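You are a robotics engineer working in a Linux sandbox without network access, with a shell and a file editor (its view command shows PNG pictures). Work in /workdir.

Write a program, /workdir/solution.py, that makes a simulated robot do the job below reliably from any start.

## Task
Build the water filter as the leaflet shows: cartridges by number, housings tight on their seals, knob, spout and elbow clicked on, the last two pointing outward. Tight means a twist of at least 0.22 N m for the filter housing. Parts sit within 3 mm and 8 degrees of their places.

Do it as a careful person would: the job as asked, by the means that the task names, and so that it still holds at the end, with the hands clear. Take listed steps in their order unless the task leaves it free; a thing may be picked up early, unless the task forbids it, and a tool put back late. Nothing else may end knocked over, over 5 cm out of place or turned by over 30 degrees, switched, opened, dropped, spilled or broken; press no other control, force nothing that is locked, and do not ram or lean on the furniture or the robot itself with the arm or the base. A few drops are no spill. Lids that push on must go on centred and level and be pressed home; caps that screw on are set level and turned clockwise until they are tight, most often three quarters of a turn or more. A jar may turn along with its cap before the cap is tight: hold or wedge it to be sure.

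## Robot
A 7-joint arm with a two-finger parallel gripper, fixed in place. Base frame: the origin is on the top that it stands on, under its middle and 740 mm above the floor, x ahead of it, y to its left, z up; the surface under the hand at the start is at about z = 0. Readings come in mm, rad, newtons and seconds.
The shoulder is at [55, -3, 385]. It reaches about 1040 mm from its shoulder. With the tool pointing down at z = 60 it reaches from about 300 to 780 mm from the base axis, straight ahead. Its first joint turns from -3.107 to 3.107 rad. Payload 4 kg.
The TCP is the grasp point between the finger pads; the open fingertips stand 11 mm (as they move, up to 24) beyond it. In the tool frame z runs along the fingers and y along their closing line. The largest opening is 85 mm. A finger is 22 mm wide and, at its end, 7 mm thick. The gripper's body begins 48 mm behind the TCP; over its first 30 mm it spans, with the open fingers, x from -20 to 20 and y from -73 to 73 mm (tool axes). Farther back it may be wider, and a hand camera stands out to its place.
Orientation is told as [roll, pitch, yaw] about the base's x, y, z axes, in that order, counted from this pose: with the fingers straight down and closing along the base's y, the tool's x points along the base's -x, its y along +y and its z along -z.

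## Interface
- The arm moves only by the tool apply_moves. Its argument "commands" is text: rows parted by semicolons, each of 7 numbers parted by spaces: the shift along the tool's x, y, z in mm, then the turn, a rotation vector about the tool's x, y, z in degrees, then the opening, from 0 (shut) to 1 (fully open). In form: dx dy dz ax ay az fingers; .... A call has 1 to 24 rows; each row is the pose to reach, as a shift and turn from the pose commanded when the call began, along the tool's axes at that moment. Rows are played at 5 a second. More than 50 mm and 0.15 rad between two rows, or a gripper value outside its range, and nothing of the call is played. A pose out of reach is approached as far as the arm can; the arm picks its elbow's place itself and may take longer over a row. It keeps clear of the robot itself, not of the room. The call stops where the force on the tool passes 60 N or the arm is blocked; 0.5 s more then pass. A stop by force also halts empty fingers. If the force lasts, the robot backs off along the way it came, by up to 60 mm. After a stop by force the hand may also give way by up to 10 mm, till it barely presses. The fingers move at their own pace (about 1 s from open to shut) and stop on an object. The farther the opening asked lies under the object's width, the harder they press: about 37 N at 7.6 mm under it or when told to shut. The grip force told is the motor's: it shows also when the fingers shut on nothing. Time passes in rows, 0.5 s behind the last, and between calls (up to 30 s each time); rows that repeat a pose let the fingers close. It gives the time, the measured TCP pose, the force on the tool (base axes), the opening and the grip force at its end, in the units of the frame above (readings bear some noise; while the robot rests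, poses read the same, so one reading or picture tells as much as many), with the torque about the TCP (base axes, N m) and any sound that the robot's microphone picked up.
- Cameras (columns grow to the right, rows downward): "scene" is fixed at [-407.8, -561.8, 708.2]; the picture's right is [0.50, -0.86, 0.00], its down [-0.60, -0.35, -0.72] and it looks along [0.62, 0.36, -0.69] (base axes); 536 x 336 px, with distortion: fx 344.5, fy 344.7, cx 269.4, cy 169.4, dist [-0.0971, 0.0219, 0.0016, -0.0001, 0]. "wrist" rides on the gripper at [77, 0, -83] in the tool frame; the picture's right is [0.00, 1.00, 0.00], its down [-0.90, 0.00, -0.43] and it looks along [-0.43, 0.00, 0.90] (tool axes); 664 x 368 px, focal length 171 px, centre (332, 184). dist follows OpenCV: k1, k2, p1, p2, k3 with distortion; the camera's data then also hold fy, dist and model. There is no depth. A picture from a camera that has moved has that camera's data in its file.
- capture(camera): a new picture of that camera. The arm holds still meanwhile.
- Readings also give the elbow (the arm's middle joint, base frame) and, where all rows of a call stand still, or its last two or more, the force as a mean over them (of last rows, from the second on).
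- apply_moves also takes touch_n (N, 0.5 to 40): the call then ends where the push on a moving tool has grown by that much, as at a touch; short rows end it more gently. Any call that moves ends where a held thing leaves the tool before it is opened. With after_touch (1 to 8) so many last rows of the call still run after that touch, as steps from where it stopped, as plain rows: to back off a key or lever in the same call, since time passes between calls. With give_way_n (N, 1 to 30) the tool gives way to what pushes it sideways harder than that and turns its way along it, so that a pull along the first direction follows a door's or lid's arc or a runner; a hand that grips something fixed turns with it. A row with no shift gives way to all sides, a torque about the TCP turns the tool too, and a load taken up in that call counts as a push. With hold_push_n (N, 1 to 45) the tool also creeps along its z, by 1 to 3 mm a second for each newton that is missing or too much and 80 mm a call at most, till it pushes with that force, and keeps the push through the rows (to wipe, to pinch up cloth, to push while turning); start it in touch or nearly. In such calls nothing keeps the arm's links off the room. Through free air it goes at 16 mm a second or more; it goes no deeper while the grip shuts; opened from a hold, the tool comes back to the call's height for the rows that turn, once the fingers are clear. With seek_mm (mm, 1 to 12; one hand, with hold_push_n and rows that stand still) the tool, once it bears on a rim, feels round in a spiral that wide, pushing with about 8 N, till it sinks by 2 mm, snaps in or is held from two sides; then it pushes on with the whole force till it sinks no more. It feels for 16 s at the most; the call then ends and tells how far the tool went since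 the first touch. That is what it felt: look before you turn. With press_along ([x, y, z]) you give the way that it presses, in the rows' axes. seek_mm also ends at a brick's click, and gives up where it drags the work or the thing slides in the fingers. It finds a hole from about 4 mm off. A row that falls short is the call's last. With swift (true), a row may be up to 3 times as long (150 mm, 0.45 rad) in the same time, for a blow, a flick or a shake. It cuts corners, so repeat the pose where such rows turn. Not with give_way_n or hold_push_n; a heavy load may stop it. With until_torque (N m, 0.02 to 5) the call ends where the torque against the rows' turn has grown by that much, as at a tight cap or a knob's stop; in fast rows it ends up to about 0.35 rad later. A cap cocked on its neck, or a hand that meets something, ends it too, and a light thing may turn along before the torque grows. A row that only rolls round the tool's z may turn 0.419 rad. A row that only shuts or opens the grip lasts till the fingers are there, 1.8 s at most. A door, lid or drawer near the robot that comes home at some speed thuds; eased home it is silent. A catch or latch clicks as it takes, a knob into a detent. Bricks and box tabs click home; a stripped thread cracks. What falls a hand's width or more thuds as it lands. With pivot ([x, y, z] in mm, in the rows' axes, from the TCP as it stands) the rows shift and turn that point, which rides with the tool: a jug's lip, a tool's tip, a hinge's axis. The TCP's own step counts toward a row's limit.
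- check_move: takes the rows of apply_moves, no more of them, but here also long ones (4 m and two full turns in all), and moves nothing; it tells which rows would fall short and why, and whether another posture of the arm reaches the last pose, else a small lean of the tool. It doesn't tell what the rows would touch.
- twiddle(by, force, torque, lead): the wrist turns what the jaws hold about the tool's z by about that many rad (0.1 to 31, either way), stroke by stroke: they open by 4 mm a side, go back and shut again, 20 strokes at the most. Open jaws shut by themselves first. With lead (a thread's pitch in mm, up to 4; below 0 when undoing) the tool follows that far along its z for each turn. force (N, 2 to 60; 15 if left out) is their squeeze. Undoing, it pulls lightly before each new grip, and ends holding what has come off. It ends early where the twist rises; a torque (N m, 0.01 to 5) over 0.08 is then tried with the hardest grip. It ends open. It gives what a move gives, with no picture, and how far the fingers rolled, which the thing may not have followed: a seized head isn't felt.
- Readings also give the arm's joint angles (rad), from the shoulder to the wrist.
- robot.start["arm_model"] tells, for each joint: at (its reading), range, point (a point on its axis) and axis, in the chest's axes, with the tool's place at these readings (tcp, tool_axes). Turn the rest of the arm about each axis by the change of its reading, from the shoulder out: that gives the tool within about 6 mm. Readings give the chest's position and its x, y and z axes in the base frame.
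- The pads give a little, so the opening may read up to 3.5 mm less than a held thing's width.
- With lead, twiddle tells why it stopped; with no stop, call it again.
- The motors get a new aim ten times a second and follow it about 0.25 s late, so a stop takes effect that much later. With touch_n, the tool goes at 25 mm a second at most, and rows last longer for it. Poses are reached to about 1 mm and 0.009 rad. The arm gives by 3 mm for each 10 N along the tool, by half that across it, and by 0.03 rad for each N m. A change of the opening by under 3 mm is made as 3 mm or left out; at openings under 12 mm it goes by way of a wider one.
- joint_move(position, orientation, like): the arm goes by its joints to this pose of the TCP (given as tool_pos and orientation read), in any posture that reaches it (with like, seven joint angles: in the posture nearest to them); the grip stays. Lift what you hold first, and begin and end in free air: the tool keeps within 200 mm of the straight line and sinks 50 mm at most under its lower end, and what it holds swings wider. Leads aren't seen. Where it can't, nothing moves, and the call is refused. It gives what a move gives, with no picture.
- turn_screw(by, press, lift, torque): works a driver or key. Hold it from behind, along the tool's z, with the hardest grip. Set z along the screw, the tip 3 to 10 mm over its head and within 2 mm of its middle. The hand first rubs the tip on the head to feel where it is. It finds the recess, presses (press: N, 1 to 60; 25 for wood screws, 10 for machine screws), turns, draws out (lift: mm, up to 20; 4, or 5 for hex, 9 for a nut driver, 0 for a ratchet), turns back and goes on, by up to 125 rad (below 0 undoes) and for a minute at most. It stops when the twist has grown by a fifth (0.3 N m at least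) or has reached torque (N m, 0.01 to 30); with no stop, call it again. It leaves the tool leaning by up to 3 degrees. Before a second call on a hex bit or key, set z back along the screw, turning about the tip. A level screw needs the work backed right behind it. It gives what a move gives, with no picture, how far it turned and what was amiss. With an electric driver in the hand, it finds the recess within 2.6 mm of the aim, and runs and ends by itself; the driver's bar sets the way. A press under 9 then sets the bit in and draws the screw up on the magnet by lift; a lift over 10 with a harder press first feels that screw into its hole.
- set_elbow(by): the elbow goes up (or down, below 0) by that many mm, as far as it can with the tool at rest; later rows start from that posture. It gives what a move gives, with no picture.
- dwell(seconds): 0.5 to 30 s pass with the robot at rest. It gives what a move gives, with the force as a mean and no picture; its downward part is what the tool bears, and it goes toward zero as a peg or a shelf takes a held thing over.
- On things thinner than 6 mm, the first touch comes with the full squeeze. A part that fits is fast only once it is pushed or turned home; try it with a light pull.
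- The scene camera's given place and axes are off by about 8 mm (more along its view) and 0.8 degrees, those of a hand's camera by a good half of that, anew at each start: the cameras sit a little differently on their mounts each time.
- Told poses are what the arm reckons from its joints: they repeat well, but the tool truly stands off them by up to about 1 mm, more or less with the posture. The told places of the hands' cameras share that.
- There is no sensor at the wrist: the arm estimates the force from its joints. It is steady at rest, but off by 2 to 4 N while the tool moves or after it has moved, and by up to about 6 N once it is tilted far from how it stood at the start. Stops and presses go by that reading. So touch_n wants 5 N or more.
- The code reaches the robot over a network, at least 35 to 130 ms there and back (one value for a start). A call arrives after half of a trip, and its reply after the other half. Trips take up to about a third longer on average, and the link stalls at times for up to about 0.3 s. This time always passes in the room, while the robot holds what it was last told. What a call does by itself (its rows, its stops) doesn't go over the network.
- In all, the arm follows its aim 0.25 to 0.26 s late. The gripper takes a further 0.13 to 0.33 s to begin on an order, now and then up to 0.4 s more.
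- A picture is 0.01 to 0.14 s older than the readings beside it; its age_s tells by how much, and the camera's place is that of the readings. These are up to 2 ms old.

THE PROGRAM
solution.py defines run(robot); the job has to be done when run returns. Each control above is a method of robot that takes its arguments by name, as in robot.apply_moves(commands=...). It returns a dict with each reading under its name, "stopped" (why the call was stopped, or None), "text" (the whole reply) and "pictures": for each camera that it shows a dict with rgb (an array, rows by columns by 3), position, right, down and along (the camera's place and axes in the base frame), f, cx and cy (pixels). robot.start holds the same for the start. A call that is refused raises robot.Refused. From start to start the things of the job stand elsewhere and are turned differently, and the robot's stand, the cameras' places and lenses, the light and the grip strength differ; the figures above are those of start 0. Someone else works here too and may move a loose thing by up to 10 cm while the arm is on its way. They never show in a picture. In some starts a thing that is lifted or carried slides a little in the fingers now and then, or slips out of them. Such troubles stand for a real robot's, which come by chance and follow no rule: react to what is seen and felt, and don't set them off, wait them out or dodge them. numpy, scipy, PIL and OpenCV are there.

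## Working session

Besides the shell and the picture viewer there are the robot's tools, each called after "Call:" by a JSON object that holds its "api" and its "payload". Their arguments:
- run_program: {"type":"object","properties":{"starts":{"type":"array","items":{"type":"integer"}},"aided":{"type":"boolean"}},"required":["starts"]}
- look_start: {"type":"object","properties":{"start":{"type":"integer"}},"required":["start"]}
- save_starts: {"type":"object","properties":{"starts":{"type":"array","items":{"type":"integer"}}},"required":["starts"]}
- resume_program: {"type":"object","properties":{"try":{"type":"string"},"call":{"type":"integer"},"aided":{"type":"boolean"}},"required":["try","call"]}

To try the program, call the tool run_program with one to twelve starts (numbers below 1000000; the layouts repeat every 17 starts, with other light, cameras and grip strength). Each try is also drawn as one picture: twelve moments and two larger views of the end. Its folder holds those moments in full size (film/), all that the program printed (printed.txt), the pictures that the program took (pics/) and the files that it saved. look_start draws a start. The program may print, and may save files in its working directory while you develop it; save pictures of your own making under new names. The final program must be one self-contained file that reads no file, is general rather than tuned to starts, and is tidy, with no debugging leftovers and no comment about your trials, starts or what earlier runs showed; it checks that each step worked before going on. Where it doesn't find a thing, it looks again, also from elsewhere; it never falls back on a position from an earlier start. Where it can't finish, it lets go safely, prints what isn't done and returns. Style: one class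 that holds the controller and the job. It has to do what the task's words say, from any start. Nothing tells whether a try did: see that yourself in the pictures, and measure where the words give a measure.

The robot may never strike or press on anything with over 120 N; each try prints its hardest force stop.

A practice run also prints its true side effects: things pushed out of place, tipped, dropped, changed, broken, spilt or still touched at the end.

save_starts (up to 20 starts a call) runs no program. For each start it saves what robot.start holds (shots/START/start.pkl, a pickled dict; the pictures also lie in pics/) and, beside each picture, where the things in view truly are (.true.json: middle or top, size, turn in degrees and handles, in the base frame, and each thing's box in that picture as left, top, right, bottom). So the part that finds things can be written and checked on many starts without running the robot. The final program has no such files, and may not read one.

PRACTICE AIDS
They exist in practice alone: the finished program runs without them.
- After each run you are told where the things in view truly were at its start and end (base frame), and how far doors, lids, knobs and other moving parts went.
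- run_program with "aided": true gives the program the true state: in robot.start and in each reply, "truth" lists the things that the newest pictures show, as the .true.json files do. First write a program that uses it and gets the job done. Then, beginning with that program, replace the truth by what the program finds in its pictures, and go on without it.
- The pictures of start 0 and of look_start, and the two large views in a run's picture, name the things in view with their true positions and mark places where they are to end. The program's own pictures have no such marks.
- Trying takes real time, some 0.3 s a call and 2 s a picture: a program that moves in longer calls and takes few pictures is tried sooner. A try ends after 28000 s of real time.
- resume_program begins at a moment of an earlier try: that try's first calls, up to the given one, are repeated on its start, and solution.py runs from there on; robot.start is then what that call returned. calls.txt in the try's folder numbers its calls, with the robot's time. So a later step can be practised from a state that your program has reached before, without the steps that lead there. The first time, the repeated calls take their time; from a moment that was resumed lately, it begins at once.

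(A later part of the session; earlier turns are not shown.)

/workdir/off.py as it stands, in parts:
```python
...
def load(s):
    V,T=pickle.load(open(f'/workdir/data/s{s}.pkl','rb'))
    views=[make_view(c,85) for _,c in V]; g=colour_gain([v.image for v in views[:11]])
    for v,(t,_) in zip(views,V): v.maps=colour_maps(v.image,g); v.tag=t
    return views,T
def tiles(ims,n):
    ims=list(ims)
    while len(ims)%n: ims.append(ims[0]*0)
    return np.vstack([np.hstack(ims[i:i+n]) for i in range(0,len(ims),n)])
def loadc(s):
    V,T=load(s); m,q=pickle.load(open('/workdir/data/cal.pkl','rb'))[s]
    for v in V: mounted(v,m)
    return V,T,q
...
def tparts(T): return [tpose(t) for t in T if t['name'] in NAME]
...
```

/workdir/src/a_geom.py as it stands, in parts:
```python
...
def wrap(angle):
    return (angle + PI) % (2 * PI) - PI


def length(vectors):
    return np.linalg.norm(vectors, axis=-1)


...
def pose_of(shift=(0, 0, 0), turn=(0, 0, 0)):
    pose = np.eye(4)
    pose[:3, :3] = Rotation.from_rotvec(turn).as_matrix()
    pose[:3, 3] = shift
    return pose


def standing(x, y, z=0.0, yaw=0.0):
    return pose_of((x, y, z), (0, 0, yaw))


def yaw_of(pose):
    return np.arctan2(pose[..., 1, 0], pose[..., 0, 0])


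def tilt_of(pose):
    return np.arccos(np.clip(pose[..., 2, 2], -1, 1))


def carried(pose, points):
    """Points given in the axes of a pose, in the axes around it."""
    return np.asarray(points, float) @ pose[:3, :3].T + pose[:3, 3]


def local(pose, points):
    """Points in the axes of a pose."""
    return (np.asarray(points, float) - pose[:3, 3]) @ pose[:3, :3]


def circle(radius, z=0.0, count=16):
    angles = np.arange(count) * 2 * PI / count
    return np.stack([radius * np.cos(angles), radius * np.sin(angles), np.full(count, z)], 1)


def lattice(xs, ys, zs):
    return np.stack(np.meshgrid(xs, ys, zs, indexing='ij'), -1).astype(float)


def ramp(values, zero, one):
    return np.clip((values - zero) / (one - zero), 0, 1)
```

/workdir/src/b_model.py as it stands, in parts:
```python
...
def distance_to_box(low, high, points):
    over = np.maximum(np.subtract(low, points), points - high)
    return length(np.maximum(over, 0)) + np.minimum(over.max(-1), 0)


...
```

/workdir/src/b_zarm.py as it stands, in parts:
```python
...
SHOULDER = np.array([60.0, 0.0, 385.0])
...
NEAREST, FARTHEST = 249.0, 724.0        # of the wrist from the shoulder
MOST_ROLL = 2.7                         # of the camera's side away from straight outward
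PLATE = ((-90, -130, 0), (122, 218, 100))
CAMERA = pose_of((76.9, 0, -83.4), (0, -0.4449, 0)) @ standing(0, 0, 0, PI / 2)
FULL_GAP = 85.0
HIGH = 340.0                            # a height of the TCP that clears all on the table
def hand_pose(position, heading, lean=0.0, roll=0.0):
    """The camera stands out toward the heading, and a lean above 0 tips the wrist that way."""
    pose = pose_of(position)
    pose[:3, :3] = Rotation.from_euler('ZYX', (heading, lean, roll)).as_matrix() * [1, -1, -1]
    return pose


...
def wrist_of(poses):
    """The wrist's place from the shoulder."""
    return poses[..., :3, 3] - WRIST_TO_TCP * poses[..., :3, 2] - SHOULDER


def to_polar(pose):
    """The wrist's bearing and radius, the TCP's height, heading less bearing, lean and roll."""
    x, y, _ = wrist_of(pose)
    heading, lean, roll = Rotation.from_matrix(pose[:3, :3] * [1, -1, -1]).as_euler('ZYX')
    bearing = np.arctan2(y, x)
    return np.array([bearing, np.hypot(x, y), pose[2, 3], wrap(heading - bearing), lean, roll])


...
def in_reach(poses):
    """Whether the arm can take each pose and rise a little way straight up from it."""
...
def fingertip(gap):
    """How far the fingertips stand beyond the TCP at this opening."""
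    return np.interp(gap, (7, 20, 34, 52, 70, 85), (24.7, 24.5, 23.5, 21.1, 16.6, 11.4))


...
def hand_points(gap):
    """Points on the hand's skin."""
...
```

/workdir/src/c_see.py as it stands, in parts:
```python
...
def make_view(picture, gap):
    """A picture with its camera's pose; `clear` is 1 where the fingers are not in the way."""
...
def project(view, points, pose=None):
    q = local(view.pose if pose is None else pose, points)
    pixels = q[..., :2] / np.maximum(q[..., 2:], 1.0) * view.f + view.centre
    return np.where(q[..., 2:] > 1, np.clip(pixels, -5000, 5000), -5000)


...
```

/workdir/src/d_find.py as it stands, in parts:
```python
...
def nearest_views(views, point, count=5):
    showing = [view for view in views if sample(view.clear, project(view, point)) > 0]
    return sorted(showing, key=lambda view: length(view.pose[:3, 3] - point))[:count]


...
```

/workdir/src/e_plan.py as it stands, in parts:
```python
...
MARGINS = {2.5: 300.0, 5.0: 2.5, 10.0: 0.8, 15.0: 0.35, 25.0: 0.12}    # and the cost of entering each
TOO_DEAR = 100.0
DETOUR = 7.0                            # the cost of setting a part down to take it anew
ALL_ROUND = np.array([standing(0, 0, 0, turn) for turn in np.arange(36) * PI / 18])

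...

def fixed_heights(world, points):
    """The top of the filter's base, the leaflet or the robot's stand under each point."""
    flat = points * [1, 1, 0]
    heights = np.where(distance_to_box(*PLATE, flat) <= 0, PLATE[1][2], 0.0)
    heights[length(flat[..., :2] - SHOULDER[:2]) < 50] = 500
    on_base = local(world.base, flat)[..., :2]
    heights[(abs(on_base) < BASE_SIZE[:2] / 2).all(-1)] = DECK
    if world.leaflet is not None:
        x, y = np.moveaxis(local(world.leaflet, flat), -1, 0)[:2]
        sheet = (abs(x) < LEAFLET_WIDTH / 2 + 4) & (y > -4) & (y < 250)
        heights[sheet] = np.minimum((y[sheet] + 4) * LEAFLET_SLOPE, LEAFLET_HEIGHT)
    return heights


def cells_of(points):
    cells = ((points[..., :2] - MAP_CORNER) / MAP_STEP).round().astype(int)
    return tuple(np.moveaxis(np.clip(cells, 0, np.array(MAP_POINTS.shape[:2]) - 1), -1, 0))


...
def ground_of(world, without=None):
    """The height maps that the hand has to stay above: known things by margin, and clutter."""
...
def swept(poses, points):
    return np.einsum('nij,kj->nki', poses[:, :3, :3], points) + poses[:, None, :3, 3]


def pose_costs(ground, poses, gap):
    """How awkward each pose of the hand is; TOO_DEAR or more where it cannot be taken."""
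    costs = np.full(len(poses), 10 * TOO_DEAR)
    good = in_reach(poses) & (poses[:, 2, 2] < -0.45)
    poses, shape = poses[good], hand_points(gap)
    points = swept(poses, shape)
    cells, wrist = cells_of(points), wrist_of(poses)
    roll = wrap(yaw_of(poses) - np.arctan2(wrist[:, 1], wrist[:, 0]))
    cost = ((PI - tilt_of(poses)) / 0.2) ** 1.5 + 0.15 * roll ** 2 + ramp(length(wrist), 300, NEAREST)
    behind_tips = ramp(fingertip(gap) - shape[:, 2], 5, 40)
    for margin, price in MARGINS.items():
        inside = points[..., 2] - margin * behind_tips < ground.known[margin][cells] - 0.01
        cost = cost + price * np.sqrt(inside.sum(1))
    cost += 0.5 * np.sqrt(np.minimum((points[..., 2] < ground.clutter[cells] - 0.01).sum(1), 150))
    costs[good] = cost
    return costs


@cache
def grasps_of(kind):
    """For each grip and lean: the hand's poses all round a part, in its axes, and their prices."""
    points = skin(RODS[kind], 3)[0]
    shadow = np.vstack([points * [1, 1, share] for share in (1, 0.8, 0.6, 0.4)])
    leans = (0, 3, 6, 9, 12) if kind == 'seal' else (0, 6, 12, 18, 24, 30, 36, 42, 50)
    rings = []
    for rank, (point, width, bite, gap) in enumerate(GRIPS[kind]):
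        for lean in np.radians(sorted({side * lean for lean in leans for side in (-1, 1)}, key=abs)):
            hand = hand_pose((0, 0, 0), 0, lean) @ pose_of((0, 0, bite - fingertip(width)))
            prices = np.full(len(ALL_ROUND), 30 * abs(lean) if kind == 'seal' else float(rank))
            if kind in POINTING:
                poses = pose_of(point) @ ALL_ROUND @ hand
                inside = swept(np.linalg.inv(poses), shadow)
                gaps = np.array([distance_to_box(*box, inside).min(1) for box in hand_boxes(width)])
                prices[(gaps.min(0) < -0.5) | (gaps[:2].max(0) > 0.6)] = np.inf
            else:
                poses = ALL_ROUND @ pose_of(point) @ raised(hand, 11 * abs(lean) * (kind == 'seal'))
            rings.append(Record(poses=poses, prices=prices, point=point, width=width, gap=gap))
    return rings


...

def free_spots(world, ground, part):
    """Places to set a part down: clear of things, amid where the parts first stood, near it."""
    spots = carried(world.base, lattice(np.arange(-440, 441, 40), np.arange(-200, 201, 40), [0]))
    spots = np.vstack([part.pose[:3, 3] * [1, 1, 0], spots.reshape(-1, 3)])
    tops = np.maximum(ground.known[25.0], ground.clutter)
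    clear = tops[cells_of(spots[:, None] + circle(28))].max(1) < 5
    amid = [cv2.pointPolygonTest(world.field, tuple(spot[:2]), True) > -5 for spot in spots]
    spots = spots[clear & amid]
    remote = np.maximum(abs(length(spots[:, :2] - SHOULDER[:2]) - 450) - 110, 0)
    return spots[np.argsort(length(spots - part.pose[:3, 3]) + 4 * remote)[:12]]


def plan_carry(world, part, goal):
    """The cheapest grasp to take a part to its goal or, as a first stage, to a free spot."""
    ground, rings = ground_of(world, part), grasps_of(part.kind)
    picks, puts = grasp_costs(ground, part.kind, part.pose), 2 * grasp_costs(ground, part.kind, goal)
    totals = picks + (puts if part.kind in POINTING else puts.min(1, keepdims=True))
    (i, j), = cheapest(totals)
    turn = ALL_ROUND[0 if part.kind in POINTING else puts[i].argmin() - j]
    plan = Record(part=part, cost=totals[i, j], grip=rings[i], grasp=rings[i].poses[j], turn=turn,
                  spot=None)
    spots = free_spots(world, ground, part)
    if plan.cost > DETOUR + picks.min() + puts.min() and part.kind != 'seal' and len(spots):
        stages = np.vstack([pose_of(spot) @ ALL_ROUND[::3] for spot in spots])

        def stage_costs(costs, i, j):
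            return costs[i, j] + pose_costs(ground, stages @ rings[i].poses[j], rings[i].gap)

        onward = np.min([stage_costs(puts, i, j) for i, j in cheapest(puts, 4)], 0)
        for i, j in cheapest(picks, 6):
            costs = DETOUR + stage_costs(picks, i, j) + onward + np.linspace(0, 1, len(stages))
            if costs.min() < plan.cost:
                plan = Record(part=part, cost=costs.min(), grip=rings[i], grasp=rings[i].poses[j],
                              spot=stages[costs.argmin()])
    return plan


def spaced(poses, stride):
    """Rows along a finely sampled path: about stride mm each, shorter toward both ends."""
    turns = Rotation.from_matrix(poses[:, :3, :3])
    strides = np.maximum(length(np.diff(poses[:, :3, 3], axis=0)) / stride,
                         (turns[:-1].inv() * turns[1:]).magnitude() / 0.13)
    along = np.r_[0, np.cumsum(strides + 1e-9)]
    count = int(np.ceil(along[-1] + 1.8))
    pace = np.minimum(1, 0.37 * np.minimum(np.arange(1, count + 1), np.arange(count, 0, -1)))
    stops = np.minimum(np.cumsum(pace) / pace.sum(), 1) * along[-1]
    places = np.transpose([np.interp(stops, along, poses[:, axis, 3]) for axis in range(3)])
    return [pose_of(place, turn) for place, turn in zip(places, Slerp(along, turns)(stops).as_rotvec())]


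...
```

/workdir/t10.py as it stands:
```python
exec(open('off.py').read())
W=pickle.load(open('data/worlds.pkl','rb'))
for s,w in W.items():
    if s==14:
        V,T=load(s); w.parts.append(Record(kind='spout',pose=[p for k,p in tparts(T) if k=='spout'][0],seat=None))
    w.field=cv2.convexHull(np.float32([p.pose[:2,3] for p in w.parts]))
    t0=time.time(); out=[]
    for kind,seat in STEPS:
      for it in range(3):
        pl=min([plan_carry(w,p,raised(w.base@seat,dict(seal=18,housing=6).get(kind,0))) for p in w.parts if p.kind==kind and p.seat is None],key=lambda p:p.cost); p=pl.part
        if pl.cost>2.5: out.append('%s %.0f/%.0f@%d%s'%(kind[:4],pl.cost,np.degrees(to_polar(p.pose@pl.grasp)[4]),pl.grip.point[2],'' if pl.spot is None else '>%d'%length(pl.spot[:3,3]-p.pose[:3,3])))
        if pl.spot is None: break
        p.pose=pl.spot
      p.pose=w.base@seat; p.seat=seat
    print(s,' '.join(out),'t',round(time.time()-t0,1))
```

```bash
cd /workdir && python - <<'E'
s=open('src/e_plan.py').read()
a=s.index("ALL_ROUND = np"); b=s.index("def fixed_heights")
s=s[:a]+'''ALL_ROUND = range(0, 360, 10)
LEANS = (0, 6, 12, 18, 24, 30, 36, 42, 50)


def grip(point, width, bite, gap, price=0.0, turns=ALL_ROUND, leans=LEANS, rolls=(0,), rights=False):
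    """A way to hold a part: the hand's poses in the part's axes, at angles in degrees.

    The pads close on the point, where the part has this width, and their tips reach past it
    by the bite; gap is the opening on the way in. With rights, they roll the part upright
    between them as they close, so that it is held otherwise than it is taken.
    """
    def hand(turn, lean, roll):
        return hand_pose(point, turn, lean, roll) @ pose_of((0, 0, bite - fingertip(width)))

    angles = np.radians([(turn, lean, roll) for roll in np.unique([rolls, np.negative(rolls)])
                         for lean in np.unique([leans, np.negative(leans)]) for turn in turns])
    return Record(point=point, width=width, gap=gap, prices=price + 30 * rights * abs(angles[:, 2]),
                  takes=np.array([hand(*three) for three in angles]),
                  holds=np.array([hand(*three) for three in angles * [1, 1, not rights]]))


CARTRIDGE_GRIPS = [grip((0, 0, 86), 34, 19, 52)]
GRIPS = dict(
    sediment=CARTRIDGE_GRIPS, carbon=CARTRIDGE_GRIPS, mineral=CARTRIDGE_GRIPS,
    seal=[grip((0, side, 2 + 0.19 * lean), 6, 2, 18, lean / 2, leans=(lean,))
          for side in (-24.6, 24.6) for lean in (0, 3, 6, 9, 12)],
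    housing=[grip((0, 0, 106), 55, 13, 70)],
    knob=[grip((0, 0, 16), 28, 11, 42), grip((0, 0, 18), 28, 7, 42, 1.0)],
    elbow=[grip((25, 0, 26), 16, 11, 32, turns=(0, 180), leans=LEANS[:5], rolls=LEANS[:7]),
           grip((0, 0, 22), 26, 14, 40, 2.0, turns=(-15, 0, 15, 165, 180, 195))],
    spout=[grip((3, 0, 106), 8, 19, 30, turns=(0, 180), leans=LEANS[:6], rolls=LEANS[:4], rights=True)])


'''+s[b:]
a=s.index("@cache\ndef grasps_of"); b=s.index("def free_spots")
s=s[:a]+s[b:]
a=s.index("def plan_carry"); b=s.index("def spaced")
s=s[:a]+'''def plan_carry(world, part, goal):
    """The cheapest grasp to take a part to its goal or, as a first stage, to a free spot.

    A part that need not point may arrive turned about its axis.
    """
    ground, grips = ground_of(world, part), GRIPS[part.kind]
    grasps = [Record(grip=g, take=take, hold=hold) for g in grips for take, hold in zip(g.takes, g.holds)]
    picks = np.concatenate([g.prices + pose_costs(ground, part.pose @ g.takes, g.gap) for g in grips])
    puts = np.concatenate([g.prices + 2 * pose_costs(ground, goal @ g.holds, g.gap) for g in grips])
    arrivals = np.arange(len(grasps))
    if part.kind not in POINTING:
        count = len(ALL_ROUND)
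        arrivals = np.repeat(arrivals[::count] + puts.reshape(-1, count).argmin(1), count)
    best = (picks + puts[arrivals]).argmin()
    plan = Record(part=part, cost=picks[best] + puts[arrivals[best]], spot=None,
                  turn=grasps[arrivals[best]].hold @ np.linalg.inv(grasps[best].hold), **vars(grasps[best]))
    spots = free_spots(world, ground, part)
    if plan.cost > DETOUR + picks.min() + puts.min() and part.kind != 'seal' and len(spots):
        stages = np.array([standing(*spot, yaw) for spot in spots for yaw in np.radians(ALL_ROUND[::3])])

        def stage_costs(grasp):
            return pose_costs(ground, stages @ grasp.hold, grasp.grip.gap)

        onward = puts.min() + stage_costs(grasps[puts.argmin()]) + np.linspace(0, 1, len(stages))
        for index in np.argsort(picks)[:6]:
            costs = DETOUR + picks[index] + stage_costs(grasps[index]) + onward
            if costs.min() < plan.cost:
                plan = Record(part=part, cost=costs.min(), spot=stages[costs.argmin()],
                              **vars(grasps[index]))
    return plan


'''+s[b:]
open('src/e_plan.py','w').write(s)
s=open('t10.py').read()
s=s.replace("'%s %.0f/%.0f@%d%s'%(kind[:4],pl.cost,np.degrees(to_polar(p.pose@pl.grasp)[4])","'%s %.0f/%.0f,%.0f@%d%s'%(kind[:4],pl.cost,*np.degrees(to_polar(p.pose@pl.take)[4:])").replace("pl.cost>2.5","pl.cost>4.5 or kind in POINTING")
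open('t10.py','w').write(s)
E
python t10.py
```

```text
0 seal 5/3,0@2 elbo 13/0,0@26>0 elbo 6/6,12@26 spou 2/0,0@106 t 7.6
18 carb 6/18,0@86 elbo 12/24,6@26 spou 2/0,0@106 t 8.9
2 hous 6/18,0@106 knob 6/6,-0@16 elbo 4/6,12@26 spou 455/-12,12@106>215 spou 2/0,0@106 t 8.7
3 elbo 7/0,12@26 spou 8/0,0@106 t 8.5
4 elbo 16/12,0@26>122 elbo 6/-0,6@26 spou 2/0,0@106 t 8.7
5 carb 7/18,0@86 elbo 6/0,12@26 spou 2/0,0@106 t 8.0
6 carb 10/24,0@86 elbo 4/0,0@26 spou 2/0,0@106 t 7.8
7 hous 10/24,0@106 knob 32/-42,0@18 elbo 8/0,0@26>50 elbo 1/0,0@26 spou 13/18,0@106 t 8.8
8 carb 6/18,0@86 elbo 1005/6,12@26 spou 3/0,0@106 t 8.4
9 hous 7/18,-0@106 knob 16/24,-0@18 elbo 1/0,0@26 spou 5/-6,-0@106 t 8.6
10 hous 6/18,-0@106 knob 35/-50,0@18 elbo 1/0,0@26 spou 7/12,0@106 t 8.2
11 elbo 3/6,6@26 spou 3/0,0@106 t 7.2
12 hous 7/18,0@106 knob 21/30,0@18 elbo 4/0,-12@26 spou 10/18,0@106 t 7.8
13 hous 6/-18,0@106 elbo 20/18,-12@26>201 elbo 7/0,12@26 spou 2/0,0@106 t 8.9
14 knob 7/6,0@16 elbo 1/0,0@26 spou 455/-12,12@106>236 spou 2/0,0@106 t 8.8
15 hous 7/18,0@106 knob 18/30,0@18 elbo 7/-6,-6@26 spou 12/18,0@106 t 8.3
16 elbo 3/6,6@26 spou 2/0,0@106 t 7.3
```

```bash
cd /workdir && cat > t11.py <<'E'
exec(open('off.py').read())
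W=pickle.load(open('data/worlds.pkl','rb'))
for s,k in ((2,'spout'),(14,'spout'),(8,'elbow')):
    w=W[s]; V,T=load(s); p=Record(kind=k,pose=[p for kk,p in tparts(T) if kk==k][0],seat=None)
    w.parts=[Record(kind=k,pose=w.base@seat,seat=seat) for k,seat in STEPS[:10]]
    print(s,'part in base',local(w.base,p.pose[:3,3]),'yaw',np.degrees(wrap(yaw_of(p.pose)-yaw_of(w.base))),'in leaflet',local(w.leaflet,p.pose[:3,3]),'shoulder',local(w.base,SHOULDER),'r',length(p.pose[:2,3]-SHOULDER[:2]),p.pose[:3,3])
    g=ground_of(w,p)
    for G in GRIPS[k]:
      for P in (p.pose@G.takes, w.base@dict(STEPS)[k]@G.holds):
        c=pose_costs(g,P,G.gap); i=c.argmin(); print('  ',c[i],(c<100).sum(),to_polar(P[i]))
        H=hand_points(G.gap); pts=carried(P[i],H); bad=pts[:,2]-2.5<g.known[2.5][cells_of(pts)]; print('    ',H[bad][:3],pts[bad][:3])
E
python t11.py
```

```text
2 part in base [ 354.16 -133.11    0.  ] yaw 14.999600751911935 in leaflet [ 329.52 -297.7     0.  ] shoulder [ 268.44 -280.98  385.  ] r 170.91242471219616 [  -9.8  -156.01    0.  ]
   438.9627459547467 0 [ -2.   264.7  111.44   2.36  -0.21   0.21]
     [[  3.67 -22.    16.19]
 [  3.67 -22.    23.79]
 [ 11.   -22.    23.79]] [[ -16.64 -133.25  101.19]
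 [ -15.76 -131.22   93.92]
 [  -9.06 -128.65   95.44]]
   0.8621280268270065 147 [ -1.1  329.39 153.68   1.2    0.     0.  ]
     [] []
14 part in base [ 347.12 -130.86    0.  ] yaw 28.72431088303998 in leaflet [ 394.82 -336.83    0.  ] shoulder [ 267.42 -286.02  385.  ] r 174.43315026159712 [ -18.94 -155.55    0.  ]
   438.90771114620514 0 [ -1.98 267.25 111.44   2.48  -0.21   0.21]
     [[  3.67 -22.    23.79]
 [ 11.   -22.    23.79]] [[ -28.3  -131.83   93.92]
 [ -22.03 -128.35   95.44]]
   0.7555635758069386 147 [ -1.2  333.74 153.68   1.21   0.     0.  ]
     [] []
8 part in base [-263.07  -84.36    0.  ] yaw -156.9878238889739 in leaflet [-243.31 -330.31    0.  ] shoulder [-241.6  -177.58  385.  ] r 95.65157816498412 [150.99  29.49   0.  ]
   1000.0 0 [ -1.86 136.97  36.02  -2.37  -0.42  -0.63]
     [[-11.   -23.   -14.36]
 [-11.   -23.    -6.76]
 [-11.   -23.     0.84]] [[114.78  23.    29.81]
 [117.55  27.31  24.19]
 [120.32  31.61  18.58]]
   2.5783915041672008 50 [ -0.06 255.59  81.19   1.72   0.1    0.21]
     [] []
   1000.0 0 [ -0.96 255.01  28.47   2.76  -0.87   0.  ]
     [[-11.   -27.    22.7 ]
 [-11.   -20.    22.7 ]
 [ -3.67 -27.    22.7 ]] [[124.1   25.96   5.46]
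 [130.92  27.53   5.46]
 [123.04  30.55  11.07]]
   7.315967387901227 6 [  0.44 249.26  72.15   0.96   0.63  -0.  ]
     [] []
```

```bash
cd /workdir && cat > t12.py <<'E'
exec(open('off.py').read())
ims=[]
for s,k in ((2,'spout'),(8,'elbow')):
    V,T,q=loadc(s); p=[p for kk,p in tparts(T) if kk==k][0]
    v=nearest_views(V,p[:3,3],1)[0]; im=np.ascontiguousarray(v.image[:,:,::-1]); im=cv2.resize(im,None,fx=2,fy=2,interpolation=cv2.INTER_CUBIC); im=(255*(im/255.)**.6).astype(np.uint8)
    C=lattice(*zip(*PLATE)).reshape(-1,3)
    for a in C:
        for b in C:
            if (a!=b).sum()==1:
                for u in project(v,np.linspace(a,b,20))*2+.5: cv2.circle(im,(int(u[0]),int(u[1])),1,(0,255,255),-1)
    c=(project(v,p[:3,3])*2).astype(int); x=np.clip(c[0]-320,0,1328-640); y=np.clip(c[1]-200,0,736-400); ims.append(im[y:y+400,x:x+640])
    d=pickle.load(open(f'shots/{s}/start.pkl','rb'))['pictures']['scene']; sv=make_view(d,85); im=cv2.resize(d['rgb'][:,:,::-1],None,fx=2.5,fy=2.5,interpolation=cv2.INTER_CUBIC); im=(255*(im/255.)**.6).astype(np.uint8)
    for a in C:
        for b in C:
            if (a!=b).sum()==1:
                for u in project(sv,np.linspace(a,b,20))*2.5: cv2.circle(im,(int(u[0]),int(u[1])),1,(0,255,255),-1)
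    c=(project(sv,p[:3,3]+[0,0,60])*2.5).astype(int); x=np.clip(c[0]-320,0,1340-640); y=np.clip(c[1]-200,0,840-400); ims.append(im[y:y+400,x:x+640])
cv2.imwrite('v/a.png',tiles(ims,2))
E
python t12.py
```

```text
(no output)
```

View /workdir/v/a.png

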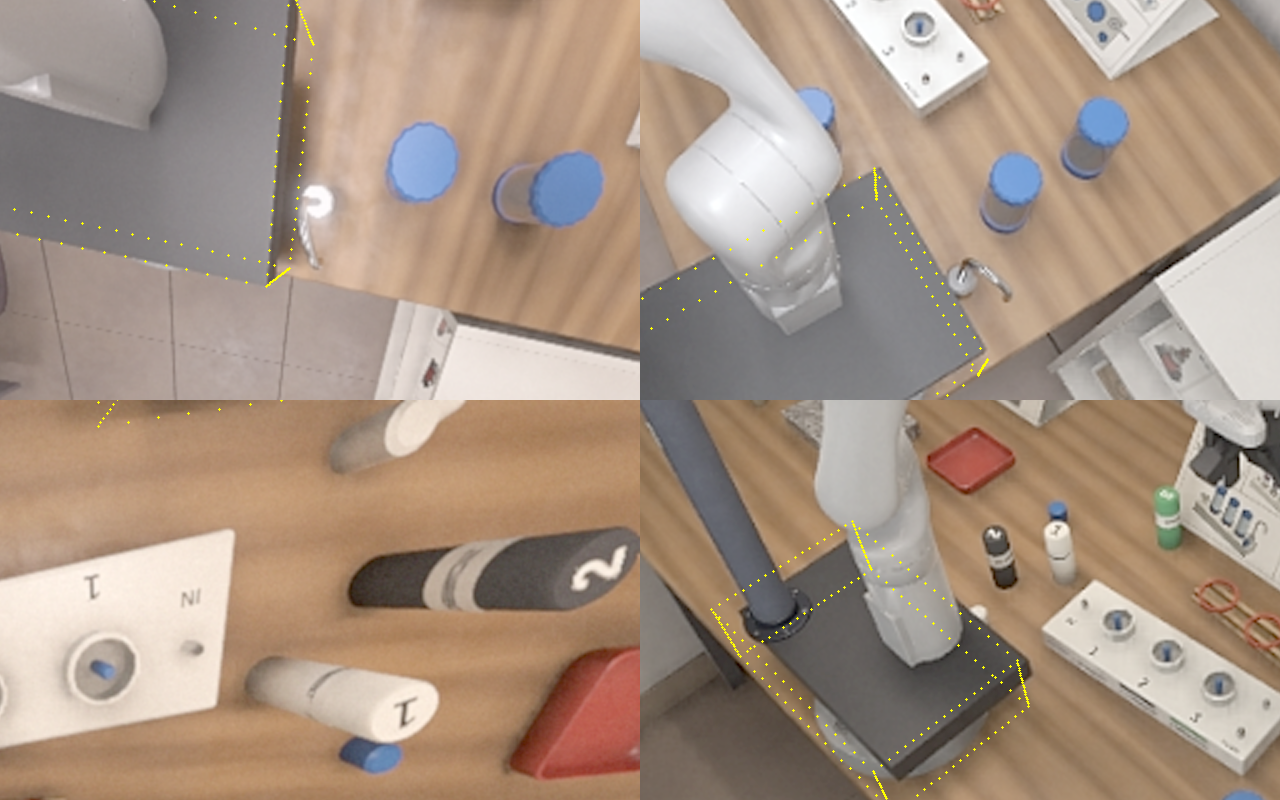

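```bash
cd /workdir && python - <<'E'
s=open('src/e_plan.py').read()
a=s.index("    elbow=[grip("); b=s.index("def fixed_heights")
s=s[:a]+'''    elbow=[grip((25, 0, 26), 16, 9, 32, 0.0, (0, 180), LEANS[:7], LEANS),
           grip((0, 0, 22), 26, 14, 40, 2.0, (-15, 0, 15, 165, 180, 195)),
           grip((8.5, 0, 26), 43, 9, 55, 3.0, (90, 270))],
    spout=[grip((3, 0, 106), 8, 19, 30, 0.0, (0, 180), LEANS[:7], LEANS[:4], rights=True),
           grip((7, 0, 117), 8, 12, 26, 2.0, (0, 180), LEANS[:7], LEANS[:4], rights=True),
           grip((14, 0, 124), 8, 10, 22, 4.0, (0, 180), LEANS[:7], LEANS[:5], rights=True)])


'''+s[b:]
s=s.replace("    heights[length(flat[..., :2] - SHOULDER[:2]) < 50] = 500\n","    for column in (SHOULDER[:2], MAST):\n        heights[length(flat[..., :2] - column) < 50] = 500\n")
open('src/e_plan.py','w').write(s)
s=open('src/b_zarm.py').read()
s=s.replace("PLATE = ((-90, -130, 0), (122, 218, 100))\n","PLATE = ((-90, -130, 0), (122, 218, 100))\nMAST = (-20, 185)\n")
open('src/b_zarm.py','w').write(s)
E
cat > t12.py <<'E'
exec(open('off.py').read())
d=pickle.load(open(f'shots/8/start.pkl','rb'))['pictures']['scene']; sv=make_view(d,85)
c=(project(sv,np.array([151,29.5,60]))*2.5).astype(int); x=np.clip(c[0]-320,0,1340-640); y=np.clip(c[1]-200,0,840-400)
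u=(np.array([776-640+x,614-400+y])/2.5-sv.centre)/sv.f; r=sv.pose[:3,:3]@[*u,1]; print(sv.pose[:3,3]+r*(103-sv.pose[2,3])/r[2])
u=(np.array([896-640+x,766-400+y])/2.5-sv.centre)/sv.f; r=sv.pose[:3,:3]@[*u,1]; print('corner',sv.pose[:3,3]+r*(100-sv.pose[2,3])/r[2])
E
python t12.py; sed -i 's/^for s,w in W.items():/for s,w in [(int(a),W[int(a)]) for a in sys.argv[1:]] or W.items():/' t10.py; python t10.py 2 8 14 18
```

```text
[-39.1  148.84 103.  ]
corner [ -68.03 -143.05  100.  ]
2 hous 6/18,0@106 knob 6/6,-0@16 elbo 4/6,12@26 spou 16/-18,-0@117 t 7.6
8 carb 6/18,0@86 elbo 716/36,0@26>246 elbo 7/6,12@26 spou 3/0,0@106 t 7.9
14 knob 7/6,0@16 elbo 1/0,0@26 spou 17/18,0@117 t 7.8
18 carb 6/18,0@86 elbo 12/24,6@26 spou 2/0,0@106 t 8.8
```

```bash
cd /workdir && sed -i 's/MAST = (-20, 185)/MAST = (-50, 160)/' src/b_zarm.py && sed -i "s/((2,'spout'),(14,'spout'),(8,'elbow'))/((8,'elbow'),)/; s/for P in (p.pose@G.takes, w.base@dict(STEPS)\[k\]@G.holds)/for P in (p.pose@G.takes,)/; s/c=pose_costs(g,P,G.gap);/c=pose_costs(g,P,G.gap); c[c==1000]=1e6;/" t11.py && python t11.py; cat > t12.py <<'E'
exec(open('off.py').read())
ims=[]
s,k=8,'elbow'
V,T,q=loadc(s); p=[p for kk,p in tparts(T) if kk==k][0]
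for v in sorted(nearest_views(V,p[:3,3],30),key=lambda v:length((v.pose[:2,3]-p[:2,3]-[60,0]))+abs(project(v,p[:3,3])[1]-150))[:2]:
    im=np.ascontiguousarray(v.image[:,:,::-1]); im=cv2.resize(im,None,fx=3,fy=3,interpolation=cv2.INTER_CUBIC); im=(255*(im/255.)**.6).astype(np.uint8)
    C=lattice(*zip(*PLATE)).reshape(-1,3)
    for a in C:
        for b in C:
            if (a!=b).sum()==1:
                for u in project(v,np.linspace(a,b,20))*3+1: cv2.circle(im,(int(u[0]),int(u[1])),1,(0,255,255),-1)
    c=(project(v,p[:3,3])*3).astype(int); x=np.clip(c[0]-250,0,1992-500); y=np.clip(c[1]-200,0,1104-400); ims.append(im[y:y+400,x:x+500])
cv2.imwrite('v/a.png',tiles(ims,2))
E
python t12.py
```

```text
8 part in base [-263.07  -84.36    0.  ] yaw -156.9878238889739 in leaflet [-243.31 -330.31    0.  ] shoulder [-241.6  -177.58  385.  ] r 95.65157816498412 [150.99  29.49   0.  ]
   626.1515371690458 0 [  0.27 351.66  35.14  -1.35   0.42  -0.87]
     [[  3.67 -23.    23.64]
 [ 11.   -23.    16.04]
 [ 11.   -23.    23.64]] [[144.06  60.84   3.67]
 [153.28  55.9    5.15]
 [147.2   54.92   0.68]]
   2100.734100806902 0 [ -0.49 268.68  29.48  -0.33   0.73   0.  ]
     [[ 11.  -27.   22.7]
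 [ 11.  -20.   22.7]
 [-11.   27.   15.1]] [[170.55  48.11   5.25]
 [165.43  43.34   5.25]
 [123.37  19.52  25.62]]
   443.7767829155447 0 [  0.46 310.29  35.88   0.03   0.73   0.  ]
     [[-11.   -34.5   20.35]
 [-11.   -27.5   20.35]] [[119.42  61.41  28.12]
 [122.71  55.23  28.12]]
```

View /workdir/v/a.png

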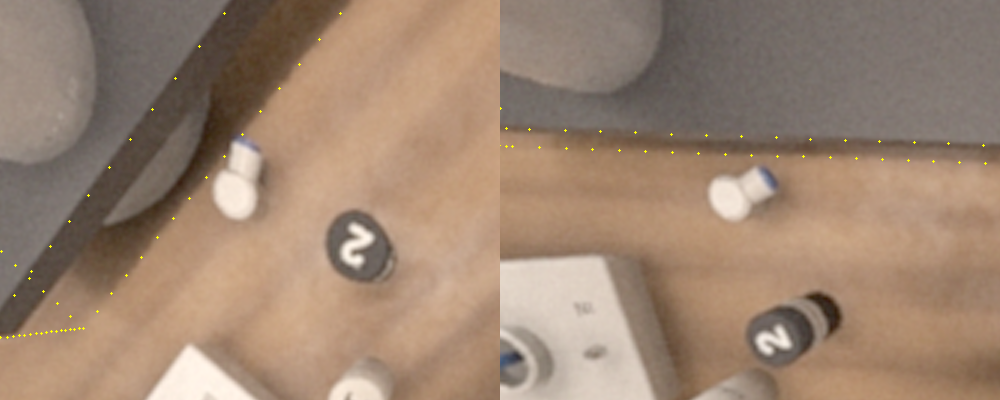

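```bash
cd /workdir && python - <<'E'
s=open('src/e_plan.py').read()
s=s.replace("    heights = np.where(distance_to_box(*PLATE, flat) <= 0, PLATE[1][2], 0.0)\n","    heights = np.where(distance_to_box(*PLATE, flat + (0, 0, 80)) < -12, PLATE[1][2], 0.0)\n")
a=s.index("def pose_costs"); b=s.index("def free_spots")
s=s[:a]+'''def pose_costs(ground, poses, gap, run_in=0.0):
    """How awkward each pose of the hand is; TOO_DEAR or more where it cannot be taken.

    The hand comes straight down, but for a last run-in along its own axis.
    """
    costs = np.full(len(poses), 100 * TOO_DEAR)
    good = in_reach(poses) & (poses[:, 2, 2] < -0.45)
    poses, shape = poses[good], hand_points(gap)
    wrist = wrist_of(poses)
    roll = wrap(yaw_of(poses) - np.arctan2(wrist[:, 1], wrist[:, 0]))
    cost = ((PI - tilt_of(poses)) / 0.2) ** 1.5 + 0.15 * roll ** 2 + ramp(length(wrist), 300, NEAREST)
    points = np.array([swept(poses, shape), swept(poses, shape - (0, 0, run_in))])
    cells, heights = cells_of(points), points[..., 2].copy()
    points[1, ..., 2] = np.maximum(heights[1], PLATE[1][2])
    to_plate = np.full(heights.shape, np.inf)
    close = points[..., 0] < PLATE[1][0] + max(MARGINS)
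    to_plate[close] = distance_to_box(*PLATE, points[close])
    behind_tips = ramp(fingertip(gap) - shape[:, 2], 5, 40)
    for margin, price in MARGINS.items():
        inside = (heights - margin * behind_tips < ground.known[margin][cells] - 0.01) | (to_plate < margin)
        cost += price * np.sqrt(inside.any(0).sum(1))
    costs[good] = cost + 0.5 * np.sqrt(np.minimum((heights < ground.clutter[cells] - 0.01).any(0).sum(1), 150))
    return costs


'''+s[b:]
s=s.replace("pose_costs(ground, part.pose @ g.takes, g.gap) for g in grips])","pose_costs(ground, part.pose @ g.takes, g.gap, RUN_IN)\n                            for g in grips])")
s=s.replace("ALL_ROUND = range","RUN_IN = 35.0                           # how far the hand goes along its own axis to take a part\nALL_ROUND = range")
s=s.replace("return np.einsum('nij,kj->nki', poses[:, :3, :3], points) + poses[:, None, :3, 3]","return points @ poses[:, :3, :3].transpose(0, 2, 1) + poses[:, None, :3, 3]")
open('src/e_plan.py','w').write(s)
s=open('src/b_zarm.py').read()
s=s.replace("PLATE = ((-90, -130, 0), (122, 218, 100))","PLATE = ((-90, -130, 60), (122, 218, 100))")
open('src/b_zarm.py','w').write(s)
E
python t10.py 2 8 7 0
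```

```text
2 hous 6/18,0@106 knob 6/6,-0@16 elbo 4/6,12@26 spou 19/-18,-0@117 t 7.3
8 carb 6/18,0@86 elbo 36/24,-36@26>275 elbo 7/0,12@26 spou 3/0,0@106 t 8.0
7 hous 10/24,0@106 knob 32/-42,0@18 elbo 8/0,0@26>50 elbo 1/0,0@26 spou 12/18,0@117 t 8.2
0 seal 5/3,0@2 elbo 13/0,0@26>0 elbo 6/6,12@26 spou 2/0,0@106 t 10.2
```

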